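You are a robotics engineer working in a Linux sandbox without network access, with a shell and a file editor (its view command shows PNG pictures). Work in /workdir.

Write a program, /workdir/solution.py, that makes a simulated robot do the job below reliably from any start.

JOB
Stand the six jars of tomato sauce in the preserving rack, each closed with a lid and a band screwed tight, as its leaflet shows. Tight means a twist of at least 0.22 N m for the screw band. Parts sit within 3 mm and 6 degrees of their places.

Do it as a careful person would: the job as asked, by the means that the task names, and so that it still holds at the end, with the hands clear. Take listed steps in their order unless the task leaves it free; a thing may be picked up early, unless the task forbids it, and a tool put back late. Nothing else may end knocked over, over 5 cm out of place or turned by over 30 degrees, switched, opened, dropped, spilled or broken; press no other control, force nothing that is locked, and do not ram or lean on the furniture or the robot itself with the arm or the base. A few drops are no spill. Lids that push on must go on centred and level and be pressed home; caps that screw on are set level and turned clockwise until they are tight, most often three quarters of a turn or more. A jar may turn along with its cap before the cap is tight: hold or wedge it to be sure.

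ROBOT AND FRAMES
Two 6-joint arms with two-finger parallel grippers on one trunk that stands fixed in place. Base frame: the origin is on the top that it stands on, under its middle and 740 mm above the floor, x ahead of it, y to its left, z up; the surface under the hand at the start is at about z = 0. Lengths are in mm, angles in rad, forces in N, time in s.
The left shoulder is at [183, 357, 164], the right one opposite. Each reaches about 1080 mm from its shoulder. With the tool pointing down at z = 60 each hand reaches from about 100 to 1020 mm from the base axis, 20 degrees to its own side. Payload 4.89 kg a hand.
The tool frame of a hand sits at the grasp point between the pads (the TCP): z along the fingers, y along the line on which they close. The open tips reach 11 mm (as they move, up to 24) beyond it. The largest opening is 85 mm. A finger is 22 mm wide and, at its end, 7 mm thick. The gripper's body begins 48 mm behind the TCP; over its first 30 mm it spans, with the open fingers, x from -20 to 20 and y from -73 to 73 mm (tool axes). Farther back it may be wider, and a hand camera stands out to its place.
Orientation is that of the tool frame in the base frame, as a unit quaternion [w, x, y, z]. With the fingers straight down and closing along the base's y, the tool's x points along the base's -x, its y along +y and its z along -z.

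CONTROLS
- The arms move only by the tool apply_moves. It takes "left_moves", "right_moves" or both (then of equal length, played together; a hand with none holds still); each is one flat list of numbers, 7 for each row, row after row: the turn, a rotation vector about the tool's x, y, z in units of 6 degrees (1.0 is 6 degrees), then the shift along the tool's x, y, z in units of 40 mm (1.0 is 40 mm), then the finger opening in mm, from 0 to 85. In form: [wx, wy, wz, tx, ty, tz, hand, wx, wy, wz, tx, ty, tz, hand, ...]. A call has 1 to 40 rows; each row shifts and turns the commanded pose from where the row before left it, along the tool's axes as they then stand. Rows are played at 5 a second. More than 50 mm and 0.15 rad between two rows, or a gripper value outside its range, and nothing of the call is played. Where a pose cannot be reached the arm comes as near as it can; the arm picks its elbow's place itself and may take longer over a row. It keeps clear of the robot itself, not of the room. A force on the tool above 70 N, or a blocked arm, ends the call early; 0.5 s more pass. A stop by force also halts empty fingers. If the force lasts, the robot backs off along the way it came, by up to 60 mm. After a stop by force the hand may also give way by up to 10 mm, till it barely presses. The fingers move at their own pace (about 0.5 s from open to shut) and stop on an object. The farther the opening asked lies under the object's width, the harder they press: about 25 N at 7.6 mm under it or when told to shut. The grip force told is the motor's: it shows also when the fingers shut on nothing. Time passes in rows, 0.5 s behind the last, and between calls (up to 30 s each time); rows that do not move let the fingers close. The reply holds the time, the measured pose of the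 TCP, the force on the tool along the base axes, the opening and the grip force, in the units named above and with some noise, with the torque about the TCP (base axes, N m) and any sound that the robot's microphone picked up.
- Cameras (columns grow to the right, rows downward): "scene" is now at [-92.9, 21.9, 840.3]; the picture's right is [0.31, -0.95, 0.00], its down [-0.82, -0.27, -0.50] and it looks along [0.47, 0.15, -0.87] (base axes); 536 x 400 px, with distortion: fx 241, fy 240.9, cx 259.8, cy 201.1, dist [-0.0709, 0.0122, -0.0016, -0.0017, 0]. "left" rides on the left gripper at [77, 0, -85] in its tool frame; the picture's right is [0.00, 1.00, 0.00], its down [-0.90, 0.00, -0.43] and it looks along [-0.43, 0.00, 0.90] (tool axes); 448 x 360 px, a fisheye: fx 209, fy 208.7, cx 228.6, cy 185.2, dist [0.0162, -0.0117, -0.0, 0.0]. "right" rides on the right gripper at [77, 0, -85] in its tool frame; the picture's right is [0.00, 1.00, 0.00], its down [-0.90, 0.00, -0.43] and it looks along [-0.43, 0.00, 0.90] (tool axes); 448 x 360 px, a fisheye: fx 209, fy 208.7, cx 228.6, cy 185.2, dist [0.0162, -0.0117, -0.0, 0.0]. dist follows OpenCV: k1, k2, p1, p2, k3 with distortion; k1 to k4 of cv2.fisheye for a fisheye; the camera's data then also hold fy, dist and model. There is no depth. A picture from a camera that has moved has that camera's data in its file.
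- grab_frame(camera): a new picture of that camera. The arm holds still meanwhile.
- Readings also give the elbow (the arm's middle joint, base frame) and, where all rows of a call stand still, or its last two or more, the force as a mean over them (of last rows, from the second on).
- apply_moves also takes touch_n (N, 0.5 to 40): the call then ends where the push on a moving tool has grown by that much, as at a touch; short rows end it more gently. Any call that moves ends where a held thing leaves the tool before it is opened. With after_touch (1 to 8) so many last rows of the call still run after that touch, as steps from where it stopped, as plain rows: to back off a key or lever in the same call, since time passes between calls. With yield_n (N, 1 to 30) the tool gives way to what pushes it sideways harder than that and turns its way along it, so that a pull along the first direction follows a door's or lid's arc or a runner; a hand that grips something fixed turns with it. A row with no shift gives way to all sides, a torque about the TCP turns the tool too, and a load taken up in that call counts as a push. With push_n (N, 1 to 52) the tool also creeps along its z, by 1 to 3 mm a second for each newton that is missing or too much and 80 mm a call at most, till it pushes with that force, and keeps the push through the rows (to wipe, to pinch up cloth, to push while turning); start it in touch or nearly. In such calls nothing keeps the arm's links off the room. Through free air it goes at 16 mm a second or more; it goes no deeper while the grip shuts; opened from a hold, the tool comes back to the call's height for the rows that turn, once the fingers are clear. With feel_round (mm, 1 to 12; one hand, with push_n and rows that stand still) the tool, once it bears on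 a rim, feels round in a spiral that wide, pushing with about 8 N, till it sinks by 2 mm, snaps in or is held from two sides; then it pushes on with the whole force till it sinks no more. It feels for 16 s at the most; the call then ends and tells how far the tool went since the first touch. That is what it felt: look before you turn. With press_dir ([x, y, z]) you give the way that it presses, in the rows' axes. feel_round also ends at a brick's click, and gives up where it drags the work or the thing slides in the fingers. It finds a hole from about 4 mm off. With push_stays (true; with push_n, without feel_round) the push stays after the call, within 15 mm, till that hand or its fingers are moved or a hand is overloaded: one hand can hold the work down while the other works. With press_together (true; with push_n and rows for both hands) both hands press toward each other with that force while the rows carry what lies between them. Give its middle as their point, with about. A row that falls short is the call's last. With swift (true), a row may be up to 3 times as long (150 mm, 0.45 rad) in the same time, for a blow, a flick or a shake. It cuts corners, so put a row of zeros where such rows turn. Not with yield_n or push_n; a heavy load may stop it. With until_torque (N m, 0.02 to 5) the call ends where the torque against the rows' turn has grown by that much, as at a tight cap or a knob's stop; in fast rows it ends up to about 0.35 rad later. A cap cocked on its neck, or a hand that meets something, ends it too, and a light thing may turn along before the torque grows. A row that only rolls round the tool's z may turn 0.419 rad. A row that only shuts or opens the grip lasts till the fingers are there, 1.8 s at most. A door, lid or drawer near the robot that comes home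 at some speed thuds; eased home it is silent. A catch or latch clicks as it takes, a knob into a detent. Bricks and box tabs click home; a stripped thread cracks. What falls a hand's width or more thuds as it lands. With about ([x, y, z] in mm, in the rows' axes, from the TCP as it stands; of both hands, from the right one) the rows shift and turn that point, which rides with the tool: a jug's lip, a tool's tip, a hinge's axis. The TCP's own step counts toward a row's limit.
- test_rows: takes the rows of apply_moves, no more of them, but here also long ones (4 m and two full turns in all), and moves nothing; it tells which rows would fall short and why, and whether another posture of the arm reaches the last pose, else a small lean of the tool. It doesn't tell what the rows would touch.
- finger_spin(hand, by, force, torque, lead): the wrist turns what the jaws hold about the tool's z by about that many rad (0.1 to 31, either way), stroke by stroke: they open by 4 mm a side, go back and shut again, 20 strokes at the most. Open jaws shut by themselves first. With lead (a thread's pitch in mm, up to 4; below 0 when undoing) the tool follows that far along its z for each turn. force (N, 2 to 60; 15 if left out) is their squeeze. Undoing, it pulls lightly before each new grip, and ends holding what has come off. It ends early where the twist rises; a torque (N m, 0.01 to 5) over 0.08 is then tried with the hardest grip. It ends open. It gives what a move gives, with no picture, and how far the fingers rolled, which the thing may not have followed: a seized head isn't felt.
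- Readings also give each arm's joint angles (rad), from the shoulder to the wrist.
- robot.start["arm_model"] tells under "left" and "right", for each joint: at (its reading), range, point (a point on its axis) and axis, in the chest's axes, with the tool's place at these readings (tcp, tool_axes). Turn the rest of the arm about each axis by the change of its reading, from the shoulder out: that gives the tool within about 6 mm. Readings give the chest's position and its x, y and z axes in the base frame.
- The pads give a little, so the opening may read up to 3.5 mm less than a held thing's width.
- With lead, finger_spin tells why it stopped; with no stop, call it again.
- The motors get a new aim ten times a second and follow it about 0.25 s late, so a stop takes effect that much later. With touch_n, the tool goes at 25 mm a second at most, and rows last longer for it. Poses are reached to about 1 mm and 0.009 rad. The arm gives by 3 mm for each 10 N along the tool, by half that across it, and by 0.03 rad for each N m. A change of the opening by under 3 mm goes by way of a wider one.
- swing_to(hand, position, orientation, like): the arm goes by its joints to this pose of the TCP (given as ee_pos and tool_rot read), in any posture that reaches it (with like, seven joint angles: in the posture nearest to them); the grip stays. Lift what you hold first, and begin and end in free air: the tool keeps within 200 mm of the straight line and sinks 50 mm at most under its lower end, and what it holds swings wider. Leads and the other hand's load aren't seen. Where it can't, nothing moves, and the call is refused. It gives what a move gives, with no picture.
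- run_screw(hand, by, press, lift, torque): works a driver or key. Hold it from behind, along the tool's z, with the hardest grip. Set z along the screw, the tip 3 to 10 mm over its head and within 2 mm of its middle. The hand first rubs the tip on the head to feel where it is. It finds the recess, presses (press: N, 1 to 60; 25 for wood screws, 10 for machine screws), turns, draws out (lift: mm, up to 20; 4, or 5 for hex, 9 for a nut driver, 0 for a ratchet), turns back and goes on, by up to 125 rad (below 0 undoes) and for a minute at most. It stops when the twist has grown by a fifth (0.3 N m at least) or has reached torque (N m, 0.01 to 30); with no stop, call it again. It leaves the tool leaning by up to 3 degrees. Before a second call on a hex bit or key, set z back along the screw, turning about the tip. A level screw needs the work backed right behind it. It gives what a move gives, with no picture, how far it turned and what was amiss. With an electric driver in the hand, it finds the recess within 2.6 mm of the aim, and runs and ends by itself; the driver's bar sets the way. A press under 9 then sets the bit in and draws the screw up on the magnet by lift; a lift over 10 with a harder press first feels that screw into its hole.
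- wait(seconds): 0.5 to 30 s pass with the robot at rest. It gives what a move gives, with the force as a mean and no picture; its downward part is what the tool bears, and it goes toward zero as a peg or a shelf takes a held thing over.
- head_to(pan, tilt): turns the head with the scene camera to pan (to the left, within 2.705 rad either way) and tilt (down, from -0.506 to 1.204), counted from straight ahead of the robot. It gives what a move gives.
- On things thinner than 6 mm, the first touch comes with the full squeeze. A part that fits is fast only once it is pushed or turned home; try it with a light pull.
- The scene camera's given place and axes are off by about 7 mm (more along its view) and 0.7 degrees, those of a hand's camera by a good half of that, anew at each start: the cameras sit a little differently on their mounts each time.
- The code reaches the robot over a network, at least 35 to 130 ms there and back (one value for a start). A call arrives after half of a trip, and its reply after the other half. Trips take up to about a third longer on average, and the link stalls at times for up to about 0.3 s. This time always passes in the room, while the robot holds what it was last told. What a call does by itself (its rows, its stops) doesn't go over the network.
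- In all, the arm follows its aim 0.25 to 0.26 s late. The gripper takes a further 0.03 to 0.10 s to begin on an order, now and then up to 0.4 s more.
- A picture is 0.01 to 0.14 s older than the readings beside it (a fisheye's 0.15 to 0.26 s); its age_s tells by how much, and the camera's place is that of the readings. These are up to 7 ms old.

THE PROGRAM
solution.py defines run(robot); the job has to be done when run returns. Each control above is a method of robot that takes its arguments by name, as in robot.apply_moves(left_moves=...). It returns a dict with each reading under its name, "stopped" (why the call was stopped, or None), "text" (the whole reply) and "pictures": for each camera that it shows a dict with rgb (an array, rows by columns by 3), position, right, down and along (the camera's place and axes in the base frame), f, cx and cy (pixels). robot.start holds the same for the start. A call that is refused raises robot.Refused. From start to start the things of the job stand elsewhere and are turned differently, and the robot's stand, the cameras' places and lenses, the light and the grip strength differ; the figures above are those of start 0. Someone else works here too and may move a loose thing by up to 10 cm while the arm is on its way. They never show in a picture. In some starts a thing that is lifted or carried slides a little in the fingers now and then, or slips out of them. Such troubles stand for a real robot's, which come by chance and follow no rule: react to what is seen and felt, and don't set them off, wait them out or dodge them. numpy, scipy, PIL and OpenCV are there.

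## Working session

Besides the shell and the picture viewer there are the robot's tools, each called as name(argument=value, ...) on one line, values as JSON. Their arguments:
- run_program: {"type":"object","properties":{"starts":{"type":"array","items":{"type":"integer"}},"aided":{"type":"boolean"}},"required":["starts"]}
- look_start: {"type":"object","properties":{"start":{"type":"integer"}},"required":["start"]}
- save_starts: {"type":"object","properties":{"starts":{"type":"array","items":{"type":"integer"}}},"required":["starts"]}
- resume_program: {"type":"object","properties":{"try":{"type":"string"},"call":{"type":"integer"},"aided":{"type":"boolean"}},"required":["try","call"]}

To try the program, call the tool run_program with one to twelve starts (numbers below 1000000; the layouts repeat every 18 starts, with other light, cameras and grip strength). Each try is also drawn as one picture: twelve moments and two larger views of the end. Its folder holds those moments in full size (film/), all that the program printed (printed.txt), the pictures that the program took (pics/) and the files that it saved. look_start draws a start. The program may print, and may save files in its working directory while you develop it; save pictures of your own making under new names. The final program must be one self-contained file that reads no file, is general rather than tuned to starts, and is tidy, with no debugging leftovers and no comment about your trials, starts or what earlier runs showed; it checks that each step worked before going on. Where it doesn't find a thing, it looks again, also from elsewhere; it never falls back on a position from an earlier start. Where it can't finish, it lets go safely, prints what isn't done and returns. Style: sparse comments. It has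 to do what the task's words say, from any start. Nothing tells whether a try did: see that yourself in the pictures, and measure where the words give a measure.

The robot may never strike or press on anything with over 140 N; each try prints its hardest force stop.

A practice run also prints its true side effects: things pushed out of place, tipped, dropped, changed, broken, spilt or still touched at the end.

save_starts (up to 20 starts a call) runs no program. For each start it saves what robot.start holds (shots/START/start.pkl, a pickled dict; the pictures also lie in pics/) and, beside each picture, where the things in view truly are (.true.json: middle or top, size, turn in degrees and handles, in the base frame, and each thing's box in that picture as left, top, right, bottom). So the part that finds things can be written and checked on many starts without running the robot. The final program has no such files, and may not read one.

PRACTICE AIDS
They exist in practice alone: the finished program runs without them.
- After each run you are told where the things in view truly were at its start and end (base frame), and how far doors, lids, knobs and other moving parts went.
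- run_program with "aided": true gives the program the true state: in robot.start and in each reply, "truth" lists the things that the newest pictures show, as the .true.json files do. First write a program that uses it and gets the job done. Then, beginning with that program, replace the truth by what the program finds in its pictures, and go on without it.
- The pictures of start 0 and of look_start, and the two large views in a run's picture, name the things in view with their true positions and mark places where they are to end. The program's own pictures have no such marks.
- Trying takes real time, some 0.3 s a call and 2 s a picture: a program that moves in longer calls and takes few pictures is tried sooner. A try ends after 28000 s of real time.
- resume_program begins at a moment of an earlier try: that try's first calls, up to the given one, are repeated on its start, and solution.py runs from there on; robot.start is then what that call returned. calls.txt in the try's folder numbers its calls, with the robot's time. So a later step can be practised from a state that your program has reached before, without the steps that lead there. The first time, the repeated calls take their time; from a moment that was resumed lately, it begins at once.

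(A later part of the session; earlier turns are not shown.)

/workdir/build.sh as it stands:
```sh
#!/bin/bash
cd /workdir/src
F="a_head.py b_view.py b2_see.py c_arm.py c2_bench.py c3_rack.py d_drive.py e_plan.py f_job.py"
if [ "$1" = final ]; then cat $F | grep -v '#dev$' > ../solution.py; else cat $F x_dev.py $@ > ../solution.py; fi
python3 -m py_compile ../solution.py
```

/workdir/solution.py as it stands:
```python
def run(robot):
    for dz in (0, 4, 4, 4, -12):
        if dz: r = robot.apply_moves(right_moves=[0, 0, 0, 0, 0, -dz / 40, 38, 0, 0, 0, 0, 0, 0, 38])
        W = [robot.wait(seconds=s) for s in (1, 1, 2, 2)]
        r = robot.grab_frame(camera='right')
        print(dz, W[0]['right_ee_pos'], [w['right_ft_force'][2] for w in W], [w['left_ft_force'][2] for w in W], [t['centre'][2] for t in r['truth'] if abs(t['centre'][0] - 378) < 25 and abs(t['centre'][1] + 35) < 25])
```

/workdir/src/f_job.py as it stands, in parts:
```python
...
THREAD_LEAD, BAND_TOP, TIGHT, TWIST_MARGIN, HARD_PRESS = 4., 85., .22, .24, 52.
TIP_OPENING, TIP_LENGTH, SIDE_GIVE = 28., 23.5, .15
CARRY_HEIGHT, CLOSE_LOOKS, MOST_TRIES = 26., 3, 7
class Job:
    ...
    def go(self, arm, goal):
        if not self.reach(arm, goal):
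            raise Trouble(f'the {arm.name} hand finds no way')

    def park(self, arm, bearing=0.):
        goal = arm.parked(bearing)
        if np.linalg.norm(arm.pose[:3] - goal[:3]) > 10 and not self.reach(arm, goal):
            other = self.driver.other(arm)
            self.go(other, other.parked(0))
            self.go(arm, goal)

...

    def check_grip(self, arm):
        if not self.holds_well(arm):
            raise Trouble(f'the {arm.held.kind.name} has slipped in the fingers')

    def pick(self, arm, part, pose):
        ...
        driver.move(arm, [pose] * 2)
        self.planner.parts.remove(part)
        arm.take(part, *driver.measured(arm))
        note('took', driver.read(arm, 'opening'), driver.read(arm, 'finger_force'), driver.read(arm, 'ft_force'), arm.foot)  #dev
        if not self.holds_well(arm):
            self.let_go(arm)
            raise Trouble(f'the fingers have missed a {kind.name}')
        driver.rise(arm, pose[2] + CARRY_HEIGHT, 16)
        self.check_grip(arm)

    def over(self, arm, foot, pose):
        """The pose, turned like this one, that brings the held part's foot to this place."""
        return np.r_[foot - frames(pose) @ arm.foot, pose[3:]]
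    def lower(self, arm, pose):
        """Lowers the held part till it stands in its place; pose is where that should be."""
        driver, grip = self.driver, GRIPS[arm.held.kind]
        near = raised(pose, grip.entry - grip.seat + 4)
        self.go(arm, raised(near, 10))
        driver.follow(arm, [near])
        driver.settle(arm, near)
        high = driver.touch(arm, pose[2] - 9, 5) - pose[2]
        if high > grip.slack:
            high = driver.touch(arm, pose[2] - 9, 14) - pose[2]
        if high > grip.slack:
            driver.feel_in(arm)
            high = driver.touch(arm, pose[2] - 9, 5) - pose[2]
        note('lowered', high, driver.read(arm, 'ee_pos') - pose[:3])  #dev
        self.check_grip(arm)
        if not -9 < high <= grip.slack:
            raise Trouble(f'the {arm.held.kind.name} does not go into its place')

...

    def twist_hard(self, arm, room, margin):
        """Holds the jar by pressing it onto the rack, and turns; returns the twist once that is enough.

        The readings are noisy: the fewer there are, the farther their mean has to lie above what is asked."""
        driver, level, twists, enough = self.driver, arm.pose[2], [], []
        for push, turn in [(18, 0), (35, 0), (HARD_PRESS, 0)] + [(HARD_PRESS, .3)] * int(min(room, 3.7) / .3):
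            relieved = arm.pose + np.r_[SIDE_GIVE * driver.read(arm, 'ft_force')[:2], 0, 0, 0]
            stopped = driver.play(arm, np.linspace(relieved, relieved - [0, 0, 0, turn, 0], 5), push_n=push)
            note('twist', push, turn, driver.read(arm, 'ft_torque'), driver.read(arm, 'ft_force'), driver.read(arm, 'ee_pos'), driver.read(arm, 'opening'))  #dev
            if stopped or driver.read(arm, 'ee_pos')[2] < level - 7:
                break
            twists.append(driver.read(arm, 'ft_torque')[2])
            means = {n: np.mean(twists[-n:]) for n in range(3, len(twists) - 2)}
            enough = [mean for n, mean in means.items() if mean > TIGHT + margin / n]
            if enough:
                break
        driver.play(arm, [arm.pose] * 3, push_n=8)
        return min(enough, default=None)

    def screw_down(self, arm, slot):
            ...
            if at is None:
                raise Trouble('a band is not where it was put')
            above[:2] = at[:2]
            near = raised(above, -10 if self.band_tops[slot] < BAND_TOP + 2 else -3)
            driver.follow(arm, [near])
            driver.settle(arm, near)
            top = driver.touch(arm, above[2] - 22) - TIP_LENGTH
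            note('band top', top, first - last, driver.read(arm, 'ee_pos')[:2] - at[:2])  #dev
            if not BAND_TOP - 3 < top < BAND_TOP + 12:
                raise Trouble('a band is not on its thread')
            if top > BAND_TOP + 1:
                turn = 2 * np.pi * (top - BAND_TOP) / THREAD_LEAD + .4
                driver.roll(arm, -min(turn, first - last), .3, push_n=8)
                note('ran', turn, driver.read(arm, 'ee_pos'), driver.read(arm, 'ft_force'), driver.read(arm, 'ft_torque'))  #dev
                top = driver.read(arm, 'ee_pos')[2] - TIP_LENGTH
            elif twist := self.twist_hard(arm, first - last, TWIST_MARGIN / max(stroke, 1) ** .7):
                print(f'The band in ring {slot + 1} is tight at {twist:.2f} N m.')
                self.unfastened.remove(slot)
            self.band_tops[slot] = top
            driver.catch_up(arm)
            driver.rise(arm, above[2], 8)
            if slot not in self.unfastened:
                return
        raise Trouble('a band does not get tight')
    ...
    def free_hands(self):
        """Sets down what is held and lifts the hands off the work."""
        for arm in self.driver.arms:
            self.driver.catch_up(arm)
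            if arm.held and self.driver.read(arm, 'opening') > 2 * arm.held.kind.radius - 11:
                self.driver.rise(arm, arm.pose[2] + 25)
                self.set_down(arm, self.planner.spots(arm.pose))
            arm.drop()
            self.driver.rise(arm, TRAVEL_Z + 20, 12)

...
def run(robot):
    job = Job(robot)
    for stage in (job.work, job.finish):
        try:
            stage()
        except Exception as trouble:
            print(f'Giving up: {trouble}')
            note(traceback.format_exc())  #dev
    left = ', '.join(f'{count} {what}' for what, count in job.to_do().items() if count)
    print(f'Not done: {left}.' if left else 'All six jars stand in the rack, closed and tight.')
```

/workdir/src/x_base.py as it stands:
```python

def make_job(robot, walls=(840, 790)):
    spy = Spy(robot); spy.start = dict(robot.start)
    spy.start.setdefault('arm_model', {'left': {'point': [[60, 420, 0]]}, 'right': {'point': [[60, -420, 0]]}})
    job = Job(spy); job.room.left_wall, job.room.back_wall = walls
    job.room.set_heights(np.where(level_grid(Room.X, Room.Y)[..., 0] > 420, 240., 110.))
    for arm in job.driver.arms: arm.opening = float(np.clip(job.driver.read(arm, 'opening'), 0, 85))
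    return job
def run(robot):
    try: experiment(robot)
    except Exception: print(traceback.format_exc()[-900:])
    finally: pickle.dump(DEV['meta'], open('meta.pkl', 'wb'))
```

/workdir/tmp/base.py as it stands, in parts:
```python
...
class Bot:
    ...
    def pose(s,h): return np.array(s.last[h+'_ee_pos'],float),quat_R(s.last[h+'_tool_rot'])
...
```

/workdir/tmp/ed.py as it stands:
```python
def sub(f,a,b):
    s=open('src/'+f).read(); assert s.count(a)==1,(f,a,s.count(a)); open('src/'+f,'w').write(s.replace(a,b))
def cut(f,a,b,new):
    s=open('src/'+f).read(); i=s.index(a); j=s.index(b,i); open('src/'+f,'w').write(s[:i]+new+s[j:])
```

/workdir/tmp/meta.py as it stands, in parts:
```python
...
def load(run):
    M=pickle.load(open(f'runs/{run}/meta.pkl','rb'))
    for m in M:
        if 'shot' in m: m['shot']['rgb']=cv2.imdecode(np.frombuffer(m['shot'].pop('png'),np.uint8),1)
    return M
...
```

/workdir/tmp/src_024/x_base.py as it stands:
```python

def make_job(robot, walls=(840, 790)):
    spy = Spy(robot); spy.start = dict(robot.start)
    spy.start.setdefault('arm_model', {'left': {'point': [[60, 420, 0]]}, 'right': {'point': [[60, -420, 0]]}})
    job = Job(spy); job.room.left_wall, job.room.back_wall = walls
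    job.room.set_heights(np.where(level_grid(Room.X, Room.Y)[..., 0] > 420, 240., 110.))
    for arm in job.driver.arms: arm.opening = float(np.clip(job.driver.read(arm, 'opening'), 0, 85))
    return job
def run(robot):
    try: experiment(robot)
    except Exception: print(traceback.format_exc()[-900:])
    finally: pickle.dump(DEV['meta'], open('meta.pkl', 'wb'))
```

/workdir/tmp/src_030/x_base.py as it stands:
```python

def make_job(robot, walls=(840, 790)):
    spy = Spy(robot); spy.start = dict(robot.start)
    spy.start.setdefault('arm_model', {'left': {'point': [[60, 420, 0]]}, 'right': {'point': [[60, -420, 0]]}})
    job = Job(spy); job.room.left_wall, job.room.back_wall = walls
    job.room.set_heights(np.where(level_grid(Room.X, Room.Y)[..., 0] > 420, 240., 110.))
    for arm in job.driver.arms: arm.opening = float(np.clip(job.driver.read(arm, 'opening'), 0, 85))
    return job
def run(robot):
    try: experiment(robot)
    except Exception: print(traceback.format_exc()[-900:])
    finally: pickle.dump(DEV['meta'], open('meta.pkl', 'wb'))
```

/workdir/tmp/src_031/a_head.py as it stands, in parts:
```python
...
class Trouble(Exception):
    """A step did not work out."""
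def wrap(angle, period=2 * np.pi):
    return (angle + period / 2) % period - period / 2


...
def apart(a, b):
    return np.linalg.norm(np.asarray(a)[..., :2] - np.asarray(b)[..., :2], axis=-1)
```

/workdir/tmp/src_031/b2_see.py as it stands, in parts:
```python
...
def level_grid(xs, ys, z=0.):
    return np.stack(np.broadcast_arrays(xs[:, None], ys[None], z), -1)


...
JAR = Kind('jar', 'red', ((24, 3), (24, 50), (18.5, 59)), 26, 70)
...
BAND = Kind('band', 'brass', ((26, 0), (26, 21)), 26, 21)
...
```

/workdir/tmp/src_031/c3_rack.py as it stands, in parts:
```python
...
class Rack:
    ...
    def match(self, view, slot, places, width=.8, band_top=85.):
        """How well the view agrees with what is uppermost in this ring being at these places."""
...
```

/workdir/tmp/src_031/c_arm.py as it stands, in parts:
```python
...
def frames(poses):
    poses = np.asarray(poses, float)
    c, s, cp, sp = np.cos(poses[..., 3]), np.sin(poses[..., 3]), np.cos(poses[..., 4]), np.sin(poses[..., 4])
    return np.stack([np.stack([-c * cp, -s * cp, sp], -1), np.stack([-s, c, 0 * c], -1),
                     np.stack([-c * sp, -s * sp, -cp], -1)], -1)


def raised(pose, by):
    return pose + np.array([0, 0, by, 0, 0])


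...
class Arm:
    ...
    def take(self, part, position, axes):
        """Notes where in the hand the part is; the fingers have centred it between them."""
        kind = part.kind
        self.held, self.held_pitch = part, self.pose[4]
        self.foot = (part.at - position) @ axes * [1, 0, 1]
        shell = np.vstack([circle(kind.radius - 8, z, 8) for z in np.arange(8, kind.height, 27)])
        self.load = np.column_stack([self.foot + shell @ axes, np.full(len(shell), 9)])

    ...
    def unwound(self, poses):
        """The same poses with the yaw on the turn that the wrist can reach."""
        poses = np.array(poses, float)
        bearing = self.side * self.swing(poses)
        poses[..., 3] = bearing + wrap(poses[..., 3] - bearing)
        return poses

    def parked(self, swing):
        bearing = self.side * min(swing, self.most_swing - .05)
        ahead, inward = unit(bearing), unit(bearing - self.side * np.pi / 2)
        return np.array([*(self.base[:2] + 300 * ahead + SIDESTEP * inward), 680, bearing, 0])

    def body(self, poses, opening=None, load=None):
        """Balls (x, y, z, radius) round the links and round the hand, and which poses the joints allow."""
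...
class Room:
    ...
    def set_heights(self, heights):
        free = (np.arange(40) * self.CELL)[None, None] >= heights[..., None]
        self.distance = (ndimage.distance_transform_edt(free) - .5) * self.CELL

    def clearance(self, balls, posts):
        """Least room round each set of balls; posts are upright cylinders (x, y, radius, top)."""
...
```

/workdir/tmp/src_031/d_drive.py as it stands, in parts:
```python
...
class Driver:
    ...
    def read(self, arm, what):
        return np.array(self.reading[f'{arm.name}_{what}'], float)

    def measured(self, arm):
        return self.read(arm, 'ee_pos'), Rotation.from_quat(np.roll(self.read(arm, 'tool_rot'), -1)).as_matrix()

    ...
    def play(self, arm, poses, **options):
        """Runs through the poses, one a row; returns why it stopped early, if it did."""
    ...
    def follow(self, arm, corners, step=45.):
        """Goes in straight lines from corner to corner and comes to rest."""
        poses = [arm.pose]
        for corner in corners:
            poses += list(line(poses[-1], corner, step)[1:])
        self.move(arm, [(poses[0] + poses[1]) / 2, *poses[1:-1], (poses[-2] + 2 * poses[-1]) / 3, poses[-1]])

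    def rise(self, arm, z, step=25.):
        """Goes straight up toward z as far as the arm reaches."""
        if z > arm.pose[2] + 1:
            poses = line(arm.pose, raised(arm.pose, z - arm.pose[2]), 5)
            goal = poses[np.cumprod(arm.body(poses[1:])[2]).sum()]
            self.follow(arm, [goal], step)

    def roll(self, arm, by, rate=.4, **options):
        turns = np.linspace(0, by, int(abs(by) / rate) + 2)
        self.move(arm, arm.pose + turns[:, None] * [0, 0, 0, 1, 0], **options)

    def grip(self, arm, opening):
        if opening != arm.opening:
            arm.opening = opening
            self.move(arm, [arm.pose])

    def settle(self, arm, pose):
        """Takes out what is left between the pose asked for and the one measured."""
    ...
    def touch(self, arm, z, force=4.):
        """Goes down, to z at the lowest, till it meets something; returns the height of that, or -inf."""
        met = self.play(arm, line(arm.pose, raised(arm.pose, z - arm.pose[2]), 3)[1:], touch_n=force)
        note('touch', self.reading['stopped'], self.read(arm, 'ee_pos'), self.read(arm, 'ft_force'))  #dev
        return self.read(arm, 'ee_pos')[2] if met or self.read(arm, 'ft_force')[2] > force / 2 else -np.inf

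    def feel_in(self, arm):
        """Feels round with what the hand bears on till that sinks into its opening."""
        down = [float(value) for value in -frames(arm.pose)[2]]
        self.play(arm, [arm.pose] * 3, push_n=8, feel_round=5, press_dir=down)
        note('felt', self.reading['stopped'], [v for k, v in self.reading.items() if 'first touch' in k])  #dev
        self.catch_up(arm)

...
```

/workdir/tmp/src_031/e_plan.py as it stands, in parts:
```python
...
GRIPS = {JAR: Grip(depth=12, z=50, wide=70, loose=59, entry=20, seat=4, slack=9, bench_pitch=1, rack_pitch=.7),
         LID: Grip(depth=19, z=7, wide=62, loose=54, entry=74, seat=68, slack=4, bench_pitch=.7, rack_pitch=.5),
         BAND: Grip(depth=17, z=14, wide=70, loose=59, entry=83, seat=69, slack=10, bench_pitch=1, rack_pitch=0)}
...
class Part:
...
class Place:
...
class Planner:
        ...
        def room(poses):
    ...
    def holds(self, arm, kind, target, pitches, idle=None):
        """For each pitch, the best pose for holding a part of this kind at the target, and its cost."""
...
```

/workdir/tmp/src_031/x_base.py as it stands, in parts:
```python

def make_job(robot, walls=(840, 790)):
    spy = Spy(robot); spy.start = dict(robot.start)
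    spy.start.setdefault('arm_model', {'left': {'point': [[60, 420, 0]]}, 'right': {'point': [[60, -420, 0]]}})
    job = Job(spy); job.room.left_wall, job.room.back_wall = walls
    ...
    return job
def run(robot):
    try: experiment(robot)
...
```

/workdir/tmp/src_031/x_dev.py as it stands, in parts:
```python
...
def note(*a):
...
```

```bash
cd /workdir && cat > tmp/e34.py <<'E'
import sys; sys.path.insert(0,'tmp')
from ed import *
sub('d_drive.py',"self.read(arm, 'ft_force')[2] > force / 2 else","self.read(arm, 'ft_force')[2] > 2 else")
sub('d_drive.py','''    def feel_in(self, arm):''','''    def weigh(self, arm):
        return -np.mean([self.robot.wait(seconds=.5)[f'{arm.name}_ft_force'][2] for _ in range(4)])

    def feel_in(self, arm):''')
sub('f_job.py','''    def check_grip(self, arm):''','''    def still_holds(self, arm):
        return self.driver.read(arm, 'opening') > 2 * arm.held.kind.radius - 11

    def check_grip(self, arm):''')
sub('f_job.py','''        self.check_grip(arm)
        if not -9 < high <= grip.slack:
            raise Trouble(f'the {arm.held.kind.name} does not go into its place')
''','''        if not self.still_holds(arm):
            raise Trouble(f'the {kind.name} has slipped out of the fingers')
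        if not (-np.inf < high <= grip.slack or kind is not JAR and self.fast_on_jar(arm)):
            raise Trouble(f'the {kind.name} does not go into its place')

    def fast_on_jar(self, arm):
        """Tries the held part with a light pull, and sets the jar down again if that comes along."""
        level = arm.pose[2]
        self.driver.rise(arm, level + 10, 5)
        fast = self.driver.weigh(arm) > HALF_JAR_WEIGHT
        note('pulled', fast)  #dev
        if fast:
            self.driver.touch(arm, level - 3)
        return fast
''')
sub('f_job.py','''        driver, grip = self.driver, GRIPS[arm.held.kind]
        near =''','''        driver, kind, grip = self.driver, arm.held.kind, GRIPS[arm.held.kind]
        near =''')
sub('f_job.py',"if arm.held and self.driver.read(arm, 'opening') > 2 * arm.held.kind.radius - 11:","if arm.held and self.still_holds(arm):")
sub('f_job.py',"TIP_OPENING, TIP_LENGTH, SIDE_GIVE = 28., 23.5, .15","TIP_OPENING, TIP_LENGTH, SIDE_GIVE, HALF_JAR_WEIGHT = 28., 23.5, .15, 1.1")
E
python3 tmp/e34.py; cat > src/x_exp.py <<'E'
def experiment(robot):
    job = make_job(robot); L, R = job.driver.arms; d = job.driver; R.opening = 38.
    R.take(Part(BAND, np.array([379., -33, 69])), *d.measured(R))
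    print('weigh left', [round(d.weigh(L), 2) for _ in range(6)])
    print(job.fast_on_jar(R), d.read(R, 'ee_pos'), d.read(R, 'ft_force'))
    d.rise(R, R.pose[2] + 10, 5); print('weigh', [round(d.weigh(R), 2) for _ in range(4)])
    d.touch(R, R.pose[2] - 13); d.grip(R, 59.); d.rise(R, 130); print('weigh', [round(d.weigh(R), 2) for _ in range(4)])
E
./build.sh x_base.py x_exp.py
```

```text
(no output)
```

resume_program(try="031_start74", call=769)

```text
start 74: the program ran to its end; ended at 1072 s after 66 calls; force stops 0; side effects: none; picture: runs/034_start74/film.png
truly, at the start (base frame, mm): preserving rack middle [310.0, -51.0, 52.0], turned 12.0 degrees; sauce jar middle [272.0, 111.0, 35.0], turned -92.0 degrees; jar lid middle [474.0, -142.0, 8.0], turned 25.0 degrees; sauce jar middle [433.0, 140.0, 35.0], turned 2.0 degrees; jar lid middle [64.0, -153.0, 8.0], turned 156.0 degrees; sauce jar middle [522.0, 324.0, 35.0], turned -176.0 degrees; jar lid middle [346.0, -256.0, 8.0], turned 79.0 degrees; sauce jar middle [317.0, 202.0, 35.0], turned 1.0 degrees; jar lid middle [291.0, -423.0, 8.0], turned -107.0 degrees; sauce jar middle [126.0, 152.0, 35.0], turned -26.0 degrees; jar lid middle [231.0, -220.0, 8.0], turned 51.0 degrees; sauce jar middle [495.0, -57.0, 35.0], turned 2.0 degrees; jar lid middle [475.0, -279.0, 8.0], turned -145.0 degrees; screw band middle [223.0, 301.0, 11.0], turned -57.0 degrees; screw band middle [432.0, 383.0, 11.0], turned 9.0 degrees; screw band middle [465.0, 226.0, 11.0], turned 30.0 degrees
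truly, at the end (base frame, mm): preserving rack middle [312.0, -49.0, 52.0], turned 12.0 degrees; sauce jar middle [331.0, 17.0, 39.0], turned 58.0 degrees; jar lid middle [380.0, -34.0, 76.0], turned 21.0 degrees; sauce jar middle [246.0, -64.0, 39.0], turned 106.0 degrees; jar lid middle [267.0, 0.0, 76.0], turned 140.0 degrees; sauce jar middle [379.0, -34.0, 39.0], turned 151.0 degrees; jar lid middle [357.0, -100.0, 75.0], turned -160.0 degrees; sauce jar middle [266.0, 0.0, 39.0], turned 22.0 degrees; jar lid middle [246.0, -65.0, 75.0], turned 147.0 degrees; sauce jar middle [291.0, -113.0, 39.0], turned -129.0 degrees; jar lid middle [291.0, -114.0, 75.0], turned -145.0 degrees; sauce jar middle [358.0, -101.0, 39.0], turned 45.0 degrees; jar lid middle [331.0, 16.0, 75.0], turned 79.0 degrees; screw band middle [246.0, -64.0, 74.0], turned 71.0 degrees; screw band middle [266.0, 0.0, 74.0], turned 161.0 degrees; screw band middle [331.0, 17.0, 74.0], turned 105.0 degrees
weigh left [np.float64(0.05), np.float64(-0.12), np.float64(0.28), np.float64(0.22), np.float64(-0.3), np.float64(-0.5)]
True [379.8 -33.3  92.7] [-0.6  0.1 -2.4]
weigh [np.float64(2.78), np.float64(2.17), np.float64(2.8), np.float64(2.58)]
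weigh [np.float64(-0.4), np.float64(-0.45), np.float64(0.25), np.float64(0.0)]
```

```bash
cd /workdir && sed -i 's/.15, 1.1$/.15, 1.25/' src/f_job.py; for r in 025_start37 026_start37 028_start67 029_start67; do echo == $r; sed -n '/^def experiment/,$p' runs/$r/solution.py | head -30 | cut -c1-220; cut -c1-170 runs/$r/log.txt | grep -v " settle \| touch " | head -40; done 2>&1 | head -170
```

```text
== 025_start37
def experiment(robot):
    job = make_job(robot); L, R = job.driver.arms
    print(robot.start['left_joint angles'], robot.start['left_ee_pos'], robot.start['left_elbow'])
    for pose in ([330, 60, 170, 2.2, -.9], [250, 30, 170, 1.9, -.9], [390, 200, 170, 2.6, -.9]):
        if job.reach(R, np.array(pose, float)): job.picture(R)
        else: print('no', pose)
0 c0 p-1 no room right [330.00 60.00 170.00 2.20 -0.90] [-2.73]
596 c4 p0 no room right [390.00 200.00 170.00 2.60 -0.90] [-43.00]
== 026_start37
def experiment(robot):
    job = make_job(robot); L, R = job.driver.arms; d = job.driver
    def pose(b, r, z): return np.array([*(L.base[:2] + r * unit(b) + SIDESTEP * unit(b - np.pi / 2)), z, b, 0])
    def show(tag):
        T = job.robot.grab_frame(camera='right')['truth']
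        near = lambda n, p: min([t for t in T if n in t['name']], key=lambda t: apart(t['centre'], p))
        note(tag, d.read(L, 'joint angles')[:2], *[(t['centre'], t.get('tilt')) for t in (near('lid', [183, 283]), near('lid', [127, 243]), near('rack', [0, 0]))])
    d.follow(L, [pose(.4, 430, 340)]); 
    print(job.reach(R, np.array([300, 60, 230, 2.1, -.3])))
    for r, z in ((700, 300), (600, 300), (300, 500), (250, 680), (450, 340)):
        d.follow(L, [pose(b, *((430, 340) if r == 700 else last)) for b in (.3, .0)]); d.follow(L, [pose(0, r, z)]); last = r, z
        for b in np.arange(.12, .86, .08):
            s = d.play(L, line(L.pose, pose(b, r, z), 12)[1:]); show('r%d b%.2f %s' % (r, b, s and 'STOP'))
            if s: break
603 c7 p0 r700 b0.12 None [-0.10 0.42] ((184.0 283.0 76) 0) ((126.0 244.0 76) 0) ((189.0 216.0 52) 0)
604 c8 p0 STOPPED stopped in row 4 (left hand): the force on the tool passed its limit at 70 N (the readings are from after the stop); the commanded pose is now the measu
604 c9 p1 r700 b0.20 STOP [-0.12 0.40] ((184.0 283.0 76) 0) ((126.0 244.0 76) 0) ((189.0 216.0 52) 0)
606 c10 p1 STOPPED stopped in row 5 (left hand): the force on the tool passed its limit at 70 N (the readings are from after the stop); the commanded pose is now the meas
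== 028_start67
def experiment(robot):
    job = make_job(robot); L, R = job.driver.arms; d = job.driver; L.opening = 28.
    here = L.pose.copy()
    def show(tag):
        tq = [d.read(L, 'ft_torque')[2]]; r = job.robot.grab_frame(camera='left'); T = r['truth']
        near = lambda n: min([t for t in T if n in t['name']], key=lambda t: apart(t['centre'], here))
        b, j = near('band'), near('sauce')
        note(tag, 'tq %.2f' % tq[0], 'fz %.0f' % d.read(L, 'ft_force')[2], 'hand %.0f' % np.degrees(L.pose[3]), 'band', b['yaw'], 'jar', j['yaw'], 'rel', wrap(b['yaw'] - j['yaw'], 360), 'off %.0f' % apart(b['centre'], he
    def step(push, turn):
        relieved = L.pose + np.r_[SIDE_GIVE * d.read(L, 'ft_force')[:2], 0, 0, 0]
        s = d.play(L, np.linspace(relieved, relieved - [0, 0, 0, turn, 0], 5), push_n=push); show('%d/%.2f%s' % (push, turn, ' STOP' if s else ''))
    for p in (18, 35, 52): step(p, 0)
    for _ in range(10): step(52, .3)
    d.play(L, [L.pose] * 3, push_n=8); d.catch_up(L); d.follow(L, [raised(L.pose, 10)], 8); show('free')
    job.robot.wait(seconds=20); show('later')
    d.touch(L, 100)
    for p in (18, 35, 52): step(p, 0)
    for _ in range(8): step(52, .05)
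    for _ in range(14): step(52, -.06)
830 c2 p0 18/0.00 tq 0.00 fz 20 hand 173 band 62 jar -84 rel 146.0 off 0
831 c4 p1 35/0.00 tq -0.01 fz 36 hand 173 band 62 jar -85 rel 147.0 off 0
833 c6 p2 52/0.00 tq -0.03 fz 52 hand 173 band 62 jar -85 rel 147.0 off 0
835 c8 p3 52/0.30 tq 0.06 fz 51 hand 156 band 45 jar -85 rel 130.0 off 0
836 c10 p4 52/0.30 tq 0.08 fz 50 hand 138 band 28 jar -85 rel 113.0 off 0
838 c12 p5 52/0.30 tq 0.01 fz 52 hand 121 band 11 jar -85 rel 96 off 1
840 c14 p6 52/0.30 tq 0.24 fz 52 hand 104 band -6 jar -92 rel 86 off 1
841 c16 p7 52/0.30 tq 0.28 fz 54 hand 87 band -22 jar -108.0 rel 86 off 2
843 c18 p8 52/0.30 tq 0.24 fz 59 hand 70 band -39 jar -124.0 rel 85 off 1
844 c20 p9 52/0.30 tq 0.18 fz 51 hand 52 band -56 jar -141.0 rel 85 off 2
846 c22 p10 52/0.30 tq 0.20 fz 56 hand 35 band -73 jar -157.0 rel 84 off 2
848 c24 p11 52/0.30 tq 0.18 fz 43 hand 18 band -89 jar -173.0 rel 84 off 2
850 c26 p12 52/0.30 tq 0.22 fz 46 hand 1 band -106.0 jar 170.0 rel 84 off 2
852 c28 p12 STOPPED stopped in row 2 (left hand): the held thing left the tool; the commanded pose is now the measured one
853 c30 p13 free tq 0.00 fz 0 hand 1 band -106.0 jar 170.0 rel 84 off 3
874 c32 p14 later tq 0.00 fz 0 hand 1 band -106.0 jar 170.0 rel 84 off 3
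877 c35 p15 18/0.00 tq 0.03 fz 17 hand 1 band -106.0 jar 170.0 rel 84 off 3
879 c37 p16 35/0.00 tq 0.02 fz 35 hand 1 band -106.0 jar 170.0 rel 84 off 2
880 c39 p17 52/0.00 tq 0.00 fz 51 hand 1 band -106.0 jar 170.0 rel 84 off 2
882 c41 p18 52/0.05 tq 0.21 fz 52 hand -2 band -108.0 jar 168.0 rel 84 off 2
884 c43 p19 52/0.05 tq 0.27 fz 53 hand -5 band -111.0 jar 165.0 rel 84 off 2
886 c45 p20 52/0.05 tq 0.23 fz 51 hand -8 band -114.0 jar 162.0 rel 84 off 2
887 c47 p21 52/0.05 tq 0.28 fz 53 hand -11 band -117.0 jar 160.0 rel 83 off 2
889 c49 p22 52/0.05 tq 0.27 fz 52 hand -14 band -120.0 jar 157.0 rel 83 off 2
890 c51 p23 52/0.05 tq 0.23 fz 52 hand -17 band -122.0 jar 154.0 rel 84 off 2
892 c53 p24 52/0.05 tq 0.24 fz 51 hand -19 band -125.0 jar 152.0 rel 83 off 2
894 c55 p25 52/0.05 tq 0.23 fz 49 hand -22 band -128.0 jar 149.0 rel 83 off 2
895 c57 p26 52/-0.06 tq -0.26 fz 51 hand -19 band -125.0 jar 151.0 rel 84 off 2
897 c59 p27 52/-0.06 tq -0.25 fz 51 hand -15 band -122.0 jar 155.0 rel 83 off 1
899 c61 p28 52/-0.06 tq -0.09 fz 54 hand -12 band -119.0 jar 158.0 rel 83 off 1
901 c63 p29 52/-0.06 tq -0.25 fz 54 hand -8 band -115.0 jar 161.0 rel 84 off 1
902 c65 p30 52/-0.06 tq -0.20 fz 56 hand -5 band -112.0 jar 164.0 rel 84 off 1
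904 c67 p31 52/-0.06 tq -0.24 fz 57 hand -2 band -109.0 jar 166.0 rel 85 off 1
906 c69 p32 52/-0.06 tq -0.28 fz 61 hand 2 band -106.0 jar 169.0 rel 85 off 1
907 c71 p33 52/-0.06 tq -0.20 fz 52 hand 5 band -103.0 jar 172.0 rel 85 off 0
909 c73 p34 52/-0.06 tq -0.13 fz 44 hand 9 band -100.0 jar 175.0 rel 85 off 0
911 c75 p35 52/-0.06 tq -0.17 fz 44 hand 12 band -97 jar 177.0 rel 86 off 0
912 c77 p36 52/-0.06 tq -0.11 fz 48 hand 16 band -94 jar -180.0 rel 86 off 0
914 c79 p37 52/-0.06 tq -0.17 fz 52 hand 19 band -91 jar -179.0 rel 88 off 1
916 c81 p38 52/-0.06 tq -0.10 fz 59 hand 22 band -88 jar -178.0 rel 90 off 1
== 029_start67
def experiment(robot):
    job = make_job(robot); L, R = job.driver.arms; d = job.driver; L.opening = 28.
    here = L.pose.copy(); inward = np.array([367, 250.]) - here[:2]; inward /= np.hypot(*inward)
    def show(tag):
        tq = [d.read(L, 'ft_torque')[2]]; r = job.robot.grab_frame(camera='left'); T = r['truth']
        near = lambda n: min([t for t in T if n in t['name']] + [dict(centre=[9999, 0], yaw=0)], key=lambda t: apart(t['centre'], here))
        b, j, k = near('band'), near('sauce'), near('rack')
        note(tag, 'tq %.2f' % tq[0], d.read(L, 'ft_force').round(), 'tcp', (d.read(L, 'ee_pos') - here[:3]).round(1), 'rel', wrap(b['yaw'] - j['yaw'], 360), 'band', b['centre'][:2], 'tilt', j.get('tilt'), 'rack', k['cent
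    def step(push, turn, side=0):
        relieved = L.pose + np.r_[SIDE_GIVE * (d.read(L, 'ft_force')[:2] + side * inward), 0, 0, 0]
        s = d.play(L, np.linspace(relieved, relieved - [0, 0, 0, turn, 0], 5), push_n=push); show('%d/%d%s' % (push, side, ' STOP' if s else ''))
        return s
    for p in (18, 35, 52): step(p, 0)
    for _ in range(5): step(52, .3)
    for side in (8, 13, 18):
        for _ in range(5):
            if step(52, .25, side): return
830 c2 p0 18/0 tq 0.01 [1.00 -2.00 17.00] tcp [0.20 0.40 -0.40] rel 146.0 band (372.0 319.0) tilt 0 rack (367.0 250.0) -94
832 c4 p1 35/0 tq 0.00 [-6.00 1.00 34.00] tcp [0.60 0.10 -0.60] rel 146.0 band (373.0 319.0) tilt 0 rack (367.0 250.0) -94
833 c6 p2 52/0 tq -0.04 [-5.00 -0.00 52.00] tcp [1.00 0.40 -0.90] rel 147.0 band (373.0 319.0) tilt 0 rack (367.0 250.0) -94
835 c8 p3 52/0 tq 0.06 [-3.00 -2.00 51.00] tcp [0.90 0.00 -1.10] rel 130.0 band (373.0 319.0) tilt 0 rack (367.0 250.0) -94
837 c10 p4 52/0 tq -0.01 [-2.00 -2.00 52.00] tcp [0.50 -0.60 -1.30] rel 113.0 band (373.0 319.0) tilt 0 rack (367.0 250.0) -94
838 c12 p5 52/0 tq 0.03 [-3.00 -4.00 52.00] tcp [0.20 -0.70 -1.50] rel 96 band (373.0 319.0) tilt 0 rack (367.0 250.0) -94
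840 c14 p6 52/0 tq 0.22 [-3.00 -2.00 51.00] tcp [-0.80 -0.80 -1.90] rel 85 band (373.0 319.0) tilt 0 rack (367.0 250.0) -94
842 c16 p7 52/0 tq 0.21 [-2.00 -0.00 51.00] tcp [-0.30 -0.80 -1.70] rel 85 band (374.0 319.0) tilt 0 rack (367.0 250.0) -94
843 c18 p8 52/8 tq 0.34 [-6.00 -1.00 61.00] tcp [-0.40 -2.00 -1.80] rel 85 band (374.0 317.0) tilt 0 rack (367.0 250.0) -94
845 c20 p9 52/8 tq 0.24 [-2.00 4.00 55.00] tcp [-1.40 -2.30 -1.60] rel 85 band (373.0 317.0) tilt 0 rack (367.0 250.0) -94
847 c22 p10 52/8 tq 0.25 [4.00 4.00 48.00] tcp [-1.00 -2.70 -1.70] rel 84 band (373.0 317.0) tilt 0 rack (367.0 250.0) -94
848 c24 p11 52/8 tq 0.30 [4.00 2.00 46.00] tcp [-1.00 -3.80 -1.70] rel 84 band (372.0 316.0) tilt 0 rack (367.0 250.0) -94
850 c26 p12 52/8 tq 0.26 [0.00 2.00 55.00] tcp [-0.80 -4.30 -1.90] rel 84 band (373.0 317.0) tilt 0 rack (367.0 250.0) -94
852 c28 p13 52/13 tq 0.32 [-7.00 4.00 60.00] tcp [-2.30 -5.70 -2.20] rel 84 band (373.0 316.0) tilt 0 rack (367.0 250.0) -94
853 c30 p14 52/13 tq 0.11 [-3.00 8.00 44.00] tcp [-4.10 -6.50 -2.80] rel 83 band (373.0 316.0) tilt 0 rack (367.0 250.0) -94
855 c32 p15 52/13 tq 0.07 [-8.00 14.00 53.00] tcp [-5.00 -5.90 -3.50] rel 84 band (373.0 316.0) tilt 0 rack (367.0 250.0) -94
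857 c33 p15 STOPPED stopped in row 5 (left hand): the held thing left the tool; the commanded pose is now the measured one
857 c34 p16 52/13 STOP tq 0.04 [-1.00 -1.00 9.00] tcp [-4.80 -6.00 -3.90] rel 84 band (373.0 317.0) tilt 0 rack (367.0 250.0) -94
```

```bash
cd /workdir && cat > tmp/q3.py <<'E'
import glob,re,numpy as np
idle=[];still=[];ran=[];spin=[];fz=[];per=[]
for f in sorted(glob.glob('runs/0[23]*/log.txt')):
    if int(f[5:8]) not in (22,24,27,30): continue
    L=[l for l in open(f) if re.match(r'\d+ c',l)]; seq=[]; mine=[]
    def flush():
        global seq
        t=[s[0] for s in seq]
        k=next((i for i,v in enumerate(t) if v>.15),None)
        if k is not None:
            idle.extend(t[:max(k-1,0)])
            for s in seq[k+1:]: spin.append(s[0]); fz.append(s[1]); mine.append(s[0])
        seq=[]
    for l in L:
        w=l.split(); v=[np.array(x.split(),float) for x in re.findall(r'\[([^\]]*)\]',l)] if w[3] in('twist','ran') else None
        if w[3]=='twist':
            if float(w[5])==0: still.append(v[0][2])
            else: seq.append((v[0][2],v[1][2]))
        elif w[3]=='ran': ran.append(v[2][2])
        elif w[3]!='STOPPED': flush()
    if mine: per.append((f[9:-8],round(float(np.mean(mine)),3)))
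for n,a in (('idle52',idle),('still',still),('ran8',ran),('spin',spin),('fz',fz)): print(n,len(a),np.mean(a).round(3),np.std(a).round(3))
print(np.polyfit(fz,spin,1), np.corrcoef(fz,spin)[0,1]); print(per)
E
python3 tmp/q3.py; python3 - <<'E'
import pickle
M=pickle.load(open('/workdir/runs/030_start72/meta.pkl','rb'))
print([t for t in M[-1]['truth'] if 'band' in t['name']][:1])
E
```

```text
idle52 88 0.037 0.028
still 506 0.002 0.025
ran8 194 0.019 0.028
spin 448 0.274 0.051
fz 448 52.08 3.054
[0.00504242 0.01114221] 0.30076750178276096
[('start27', 0.276), ('start33', 0.308), ('start37', 0.285), ('start39', 0.28), ('start40', 0.278), ('start41', 0.252), ('start42', 0.275), ('start48', 0.271), ('start55', 0.291), ('start56', 0.258), ('start59', 0.285), ('start61', 0.288), ('start62', 0.281), ('start64', 0.291), ('start65', 0.251), ('start67', 0.266), ('start57', 0.274), ('start58', 0.264), ('start60', 0.281), ('start63', 0.286), ('start66', 0.253), ('start68', 0.304), ('start69', 0.295), ('start70', 0.255), ('start71', 0.28), ('start72', 0.275)]
[{'name': 'screw band', 'centre': [319.0, 281.0, 74.0], 'size': [52.0, 52.0, 21.0], 'yaw': -96.0, 'tilt': 0, 'foot_top_z': [64.0, 85.0]}]
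```

```bash
cd /workdir && cat > src/x_exp.py <<'E'
def experiment(robot):
    job = make_job(robot, (760, 790)); L, R = job.driver.arms; d = job.driver
    job.room.set_heights(np.where(level_grid(Room.X, Room.Y)[..., 0] > 600, 240., 0.))
    job.rack.at, job.rack.turn, job.rack.filled = np.array([226., 170, 0]), np.radians(23), [3] * 6
    def yaw(arm):
        a = d.measured(arm)[1]; return np.degrees(np.arctan2(-a[0, 1], a[1, 1]))
    for slot, at, spot in ((2, (172, 212), (420, 260)), (4, (217, 101), (480, 160))):
        L.opening = 62.
        poses, cost = job.planner.holds(L, BAND, Place(np.r_[at, 0.], slot), (0,)); p = poses[0]; p[2] = 88
        job.go(L, raised(p, 50)); d.follow(L, [p], 15); d.settle(L, p); d.grip(L, 0.); d.follow(L, [raised(p, 125)], 15)
        q = np.array([400, 60, 300, .8, 0.]); job.go(L, q); d.settle(L, q)
        R.opening = 85.
        r = np.array([400, 60, 300 - 88 + 4 + 25, .8, -1.3]); z = frames(r)[:, 2]; r[:3] -= 6 * z
        back = r - np.r_[170 * z, 0, 0]
        job.go(R, back); d.follow(R, [r], 20); d.settle(R, r); d.grip(R, 0.)
        print('grips', d.read(L, 'opening'), d.read(R, 'opening'), d.read(L, 'finger_force'), d.read(L, 'ft_force'))
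        def show(pic):
            tq = np.mean([d.read(L, 'ft_torque')[2]] + [job.robot.wait(seconds=.5)['left_ft_torque'][2] for _ in range(2)]); rel = ''
            if pic:
                T = job.robot.grab_frame(camera='right')['truth']
                near = lambda n: min([t for t in T if n in t['name']] + [dict(centre=[9999, 0], yaw=0)], key=lambda t: apart(t['centre'], q))
                rel = '/%d' % wrap(near('band')['yaw'] - near('sauce')['yaw'], 360)
            return '%.1f:%.2f%s' % (yaw(L) - np.degrees(.8), tq, rel), tq
        out = [show(1)[0]]
        for i in range(16):
            d.play(L, [L.pose - [0, 0, 0, .012, 0]] * 3); s, tq = show(1); out.append(s)
            if tq > .55: break
        print('in', *out); out = []
        for i in range(22):
            d.play(L, [L.pose + [0, 0, 0, .025, 0]] * 3); out.append(show(1)[0])
        print('out', *out)
        d.grip(R, 85.); d.follow(R, [back], 20); job.park(R)
        job.go(L, np.array([*spot, 130, .3, 0.])); d.touch(L, 70); d.grip(L, 70.); d.rise(L, 200)
E
./build.sh x_base.py x_exp.py
```

```text
(no output)
```

resume_program(try="031_start80", call=781, aided=true)

```text
start 80: the program ran to its end; ended at 1038 s after 11 calls; force stops 0; side effects: cn band0 is still touched; picture: runs/035_start80/film.png
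truly, at the start (base frame, mm): preserving rack middle [224.0, 170.0, 52.0], turned 23.0 degrees; sauce jar middle [444.0, 313.0, 35.0], turned -23.0 degrees; jar lid middle [277.0, -4.0, 8.0], turned -79.0 degrees; sauce jar middle [392.0, 495.0, 35.0], turned 178.0 degrees; jar lid middle [351.0, -8.0, 8.0], turned 93.0 degrees; sauce jar middle [198.0, 369.0, 35.0], turned 39.0 degrees; jar lid middle [178.0, -202.0, 8.0], turned 16.0 degrees; sauce jar middle [453.0, 174.0, 35.0], turned 59.0 degrees; jar lid middle [267.0, -121.0, 8.0], turned -64.0 degrees; sauce jar middle [347.0, 397.0, 35.0], turned 61.0 degrees; jar lid middle [327.0, -222.0, 8.0], turned 112.0 degrees; sauce jar middle [530.0, 401.0, 35.0], turned -89.0 degrees; jar lid middle [617.0, -158.0, 8.0], turned -167.0 degrees; screw band middle [584.0, 531.0, 11.0], turned 44.0 degrees; screw band middle [186.0, 587.0, 11.0], turned -125.0 degrees; screw band middle [478.0, 584.0, 11.0], turned 148.0 degrees
truly, at the end (base frame, mm): preserving rack middle [226.0, 170.0, 52.0], turned 23.0 degrees; sauce jar middle [235.0, 238.0, 39.0], turned -71.0 degrees; jar lid middle [281.0, 128.0, 75.0], turned 73.0 degrees; sauce jar middle [163.0, 145.0, 39.0], turned -116.0 degrees; jar lid middle [287.0, 198.0, 75.0], turned -29.0 degrees; sauce jar middle [400.0, 61.0, 251.0], turned 33.0 degrees; jar lid middle [400.0, 61.0, 288.0], turned -10.0 degrees; sauce jar middle [288.0, 198.0, 39.0], turned -47.0 degrees; jar lid middle [216.0, 101.0, 75.0], turned -15.0 degrees; sauce jar middle [281.0, 128.0, 39.0], turned 153.0 degrees; jar lid middle [163.0, 145.0, 75.0], turned 105.0 degrees; sauce jar middle [217.0, 101.0, 39.0], turned 98.0 degrees; jar lid middle [234.0, 239.0, 75.0], turned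 128.0 degrees; screw band middle [400.0, 60.0, 287.0], turned 132.0 degrees; screw band middle [163.0, 145.0, 74.0], turned -112.0 degrees; screw band middle [288.0, 198.0, 74.0], turned -147.0 degrees
Traceback (most recent call last):
  File "solution.py", line 1501, in run
    try: experiment(robot)
         ~~~~~~~~~~^^^^^^^
  File "solution.py", line 1518, in experiment
    job.go(R, back); d.follow(R, [r], 20); d.settle(R, r); d.grip(R, 0.)
    ~~~~~~^^^^^^^^^
  File "solution.py", line 1023, in go
    raise Trouble(f'the {arm.name} hand finds no way')
<run_path>.Trouble: the right hand finds no way
```

```bash
cd /workdir && python3 - <<'E'
s=open('src/x_exp.py').read()
s=s.replace("q = np.array([400, 60, 300, .8, 0.])","q = np.array([420, 120, 300, 1.5, 0.])").replace("np.array([400, 60, 300 - 88 + 4 + 25, .8, -1.3])","np.array([420, 120, 300 - 88 + 4 + 25, 1.5, -1.25])").replace("np.degrees(.8)","np.degrees(1.5)")
s=s.replace("job.go(R, back);","print(job.planner.clearance(R)(R.unwound([back]))); job.go(R, back);")
open('src/x_exp.py','w').write(s)
E
./build.sh x_base.py x_exp.py; cd tmp; python3 - <<'E'
import sys,pickle,numpy as np
sys.path.insert(0,'/workdir'); import solution as S
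class R: pass
r=R(); r.start=pickle.load(open('/workdir/shots/8/start.pkl','rb'))
j=S.Job(r); L,Rr=j.driver.arms; print(L.base,Rr.base)
j.room.left_wall,j.room.back_wall=760,790
L.pose=np.array([420,120,300,1.5,0.]); L.opening=50; Rr.pose=Rr.parked(0)
print(j.planner.clearance(L)(L.pose[None]))
p=np.array([420,120,241,1.5,-1.25]); z=S.frames(p)[:,2]
ps=np.array([p-np.r_[k*z,0,0] for k in (170,120,60,6)])
print(j.planner.clearance(Rr)(ps), Rr.body(ps)[2])
E
```

```text
[ 60. 420.   0.] [  60. -420.    0.]
[93.81]
[71.   42.98  9.51  2.49] [ True  True  True  True]
```

resume_program(try="031_start80", call=781, aided=true)

```text
start 80: the program ran to its end; ended at 1351 s after 335 calls; force stops 0; side effects: none; picture: runs/036_start80/film.png
truly, at the start (base frame, mm): preserving rack middle [224.0, 170.0, 52.0], turned 23.0 degrees; sauce jar middle [444.0, 313.0, 35.0], turned -23.0 degrees; jar lid middle [277.0, -4.0, 8.0], turned -79.0 degrees; sauce jar middle [392.0, 495.0, 35.0], turned 178.0 degrees; jar lid middle [351.0, -8.0, 8.0], turned 93.0 degrees; sauce jar middle [198.0, 369.0, 35.0], turned 39.0 degrees; jar lid middle [178.0, -202.0, 8.0], turned 16.0 degrees; sauce jar middle [453.0, 174.0, 35.0], turned 59.0 degrees; jar lid middle [267.0, -121.0, 8.0], turned -64.0 degrees; sauce jar middle [347.0, 397.0, 35.0], turned 61.0 degrees; jar lid middle [327.0, -222.0, 8.0], turned 112.0 degrees; sauce jar middle [530.0, 401.0, 35.0], turned -89.0 degrees; jar lid middle [617.0, -158.0, 8.0], turned -167.0 degrees; screw band middle [584.0, 531.0, 11.0], turned 44.0 degrees; screw band middle [186.0, 587.0, 11.0], turned -125.0 degrees; screw band middle [478.0, 584.0, 11.0], turned 148.0 degrees
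truly, at the end (base frame, mm): preserving rack middle [226.0, 170.0, 52.0], turned 23.0 degrees; sauce jar middle [235.0, 238.0, 39.0], turned -71.0 degrees; jar lid middle [281.0, 128.0, 75.0], turned 73.0 degrees; sauce jar middle [163.0, 145.0, 39.0], turned -116.0 degrees; jar lid middle [287.0, 198.0, 75.0], turned -29.0 degrees; sauce jar middle [420.0, 258.0, 35.0], turned -19.0 degrees; jar lid middle [421.0, 259.0, 72.0], turned -62.0 degrees; sauce jar middle [288.0, 198.0, 39.0], turned -47.0 degrees; jar lid middle [481.0, 160.0, 72.0], turned 1.0 degrees; sauce jar middle [281.0, 128.0, 39.0], turned 153.0 degrees; jar lid middle [163.0, 145.0, 75.0], turned 105.0 degrees; sauce jar middle [481.0, 160.0, 35.0], turned 114.0 degrees; jar lid middle [234.0, 239.0, 75.0], turned 128.0 degrees; screw band middle [420.0, 258.0, 71.0], turned 96.0 degrees; screw band middle [163.0, 145.0, 74.0], turned -112.0 degrees; screw band middle [288.0, 198.0, 74.0], turned -147.0 degrees
[72.65]
grips 51.3 51.0 42.7 [-0.9 -0.9 -2.4]
in -0.1:0.05/99 -0.1:0.17/99 -0.9:0.36/98 -1.6:0.40/98 -2.4:0.40/98 -3.0:0.40/97 -3.8:0.45/97 -4.3:0.43/97 -5.0:0.47/96 -5.9:0.55/96 -6.3:0.47/95 -7.1:0.55/95 -7.9:0.56/94
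out -7.1:-0.09/95 -6.1:-0.42/95 -3.8:-0.28/96 -2.1:-0.26/96 -0.7:-0.14/96 0.8:-0.18/96 1.3:-0.15/96 2.6:-0.36/96 4.0:-0.44/97 5.4:-0.31/98 7.1:-0.14/100 8.7:-0.11/101 10.4:-0.01/103 12.2:0.02/105 13.5:0.04/106 14.6:0.00/107 16.1:-0.02/109 17.7:-0.02/110 19.2:0.00/112 20.5:0.00/113 21.7:0.02/114 23.3:0.02/116
[72.65]
grips 51.5 51.5 42.9 [-0.9  1.2 -2.8]
in -0.2:0.04/-109 -0.7:0.28/-109 -1.1:0.32/-109 -1.6:0.32/-109 -2.1:0.44/-109 -3.2:0.46/-109 -4.1:0.44/-109 -5.0:0.48/-109 -5.4:0.40/-109 -6.1:0.47/-109 -6.8:0.53/-109 -7.5:0.54/-109 -8.3:0.56/-109
out -7.4:-0.09/-110 -6.2:-0.39/-110 -4.2:-0.27/-110 -2.6:-0.13/-110 -1.1:-0.09/-110 -0.1:-0.26/-110 1.1:-0.36/-110 2.3:-0.36/-110 3.9:-0.30/-110 5.5:-0.22/-110 7.2:-0.08/-110 8.8:-0.05/-110 10.2:-0.04/-110 11.8:0.04/-110 13.3:0.02/-110 14.9:0.01/-110 16.4:-0.03/-110 17.7:0.03/-110 19.0:-0.01/-110 20.5:0.05/-110 22.0:0.00/-110 23.3:0.00/-110
```

```bash
cd /workdir && cat > tmp/e35.py <<'E'
import sys; sys.path.insert(0,'tmp')
from ed import *
sub('f_job.py','''            if not BAND_TOP - 3 < top < BAND_TOP + 12:
                raise Trouble('a band is not on its thread')
            if top > BAND_TOP + 1:
                turn = 2 * np.pi * (top - BAND_TOP) / THREAD_LEAD + .4
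                driver.roll(arm, -min(turn, first - last), .3, push_n=8)
                note('ran', turn, driver.read(arm, 'ee_pos'), driver.read(arm, 'ft_force'), driver.read(arm, 'ft_torque'))  #dev
                top = driver.read(arm, 'ee_pos')[2] - TIP_LENGTH
''','''            if top < BAND_TOP - 3:
                raise Trouble('a band is not on its jar')
            if top > BAND_TOP + 1:
                top = self.run_down(arm, top, first - last)
''')
sub('f_job.py','''    def twist_hard(self''','''    def run_down(self, arm, top, room):
        """Turns a band down lightly, or feels it over the lid's edge if it is caught there; returns its new top."""
        driver = self.driver
        if top > BAND_TOP + 12:
            driver.feel_in(arm)
        else:
            driver.roll(arm, -min(2 * np.pi * (top - BAND_TOP) / THREAD_LEAD + .4, room), .3, push_n=8)
        note('ran', top, driver.read(arm, 'ee_pos'), driver.read(arm, 'ft_force'), driver.read(arm, 'ft_torque'))  #dev
        return driver.read(arm, 'ee_pos')[2] - TIP_LENGTH

    def twist_hard(self''')
sub('f_job.py',"""', '.join(f'{count} {what}' for""","""', '.join(f'{what}: {count}' for""")
sub('f_job.py',"f'Not done: {left}.'","f'Not done - {left}.'")
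E
python3 tmp/e35.py && ./build.sh && timeout 550 python3 tmp/mock.py 2 2>&1 | tail -3; ./build.sh final; awk 'length>120{print FILENAME": "FNR": "length}' solution.py; grep -n "note(\|truth\|DEV\|traceback" solution.py; rm -rf tmp/src_037; cp -r src tmp/src_037; cp solution.py tmp/final_037.py
```

```text
The band in ring 5 is tight at 1.00 N m.
All six jars stand in the rack, closed and tight.
2 566s cpu 17 [6690. 1495.  788.   86.] R R R R R R-0.45 R R R R R R+0.25 R R R R R-0.25* R R-0.45* R
```

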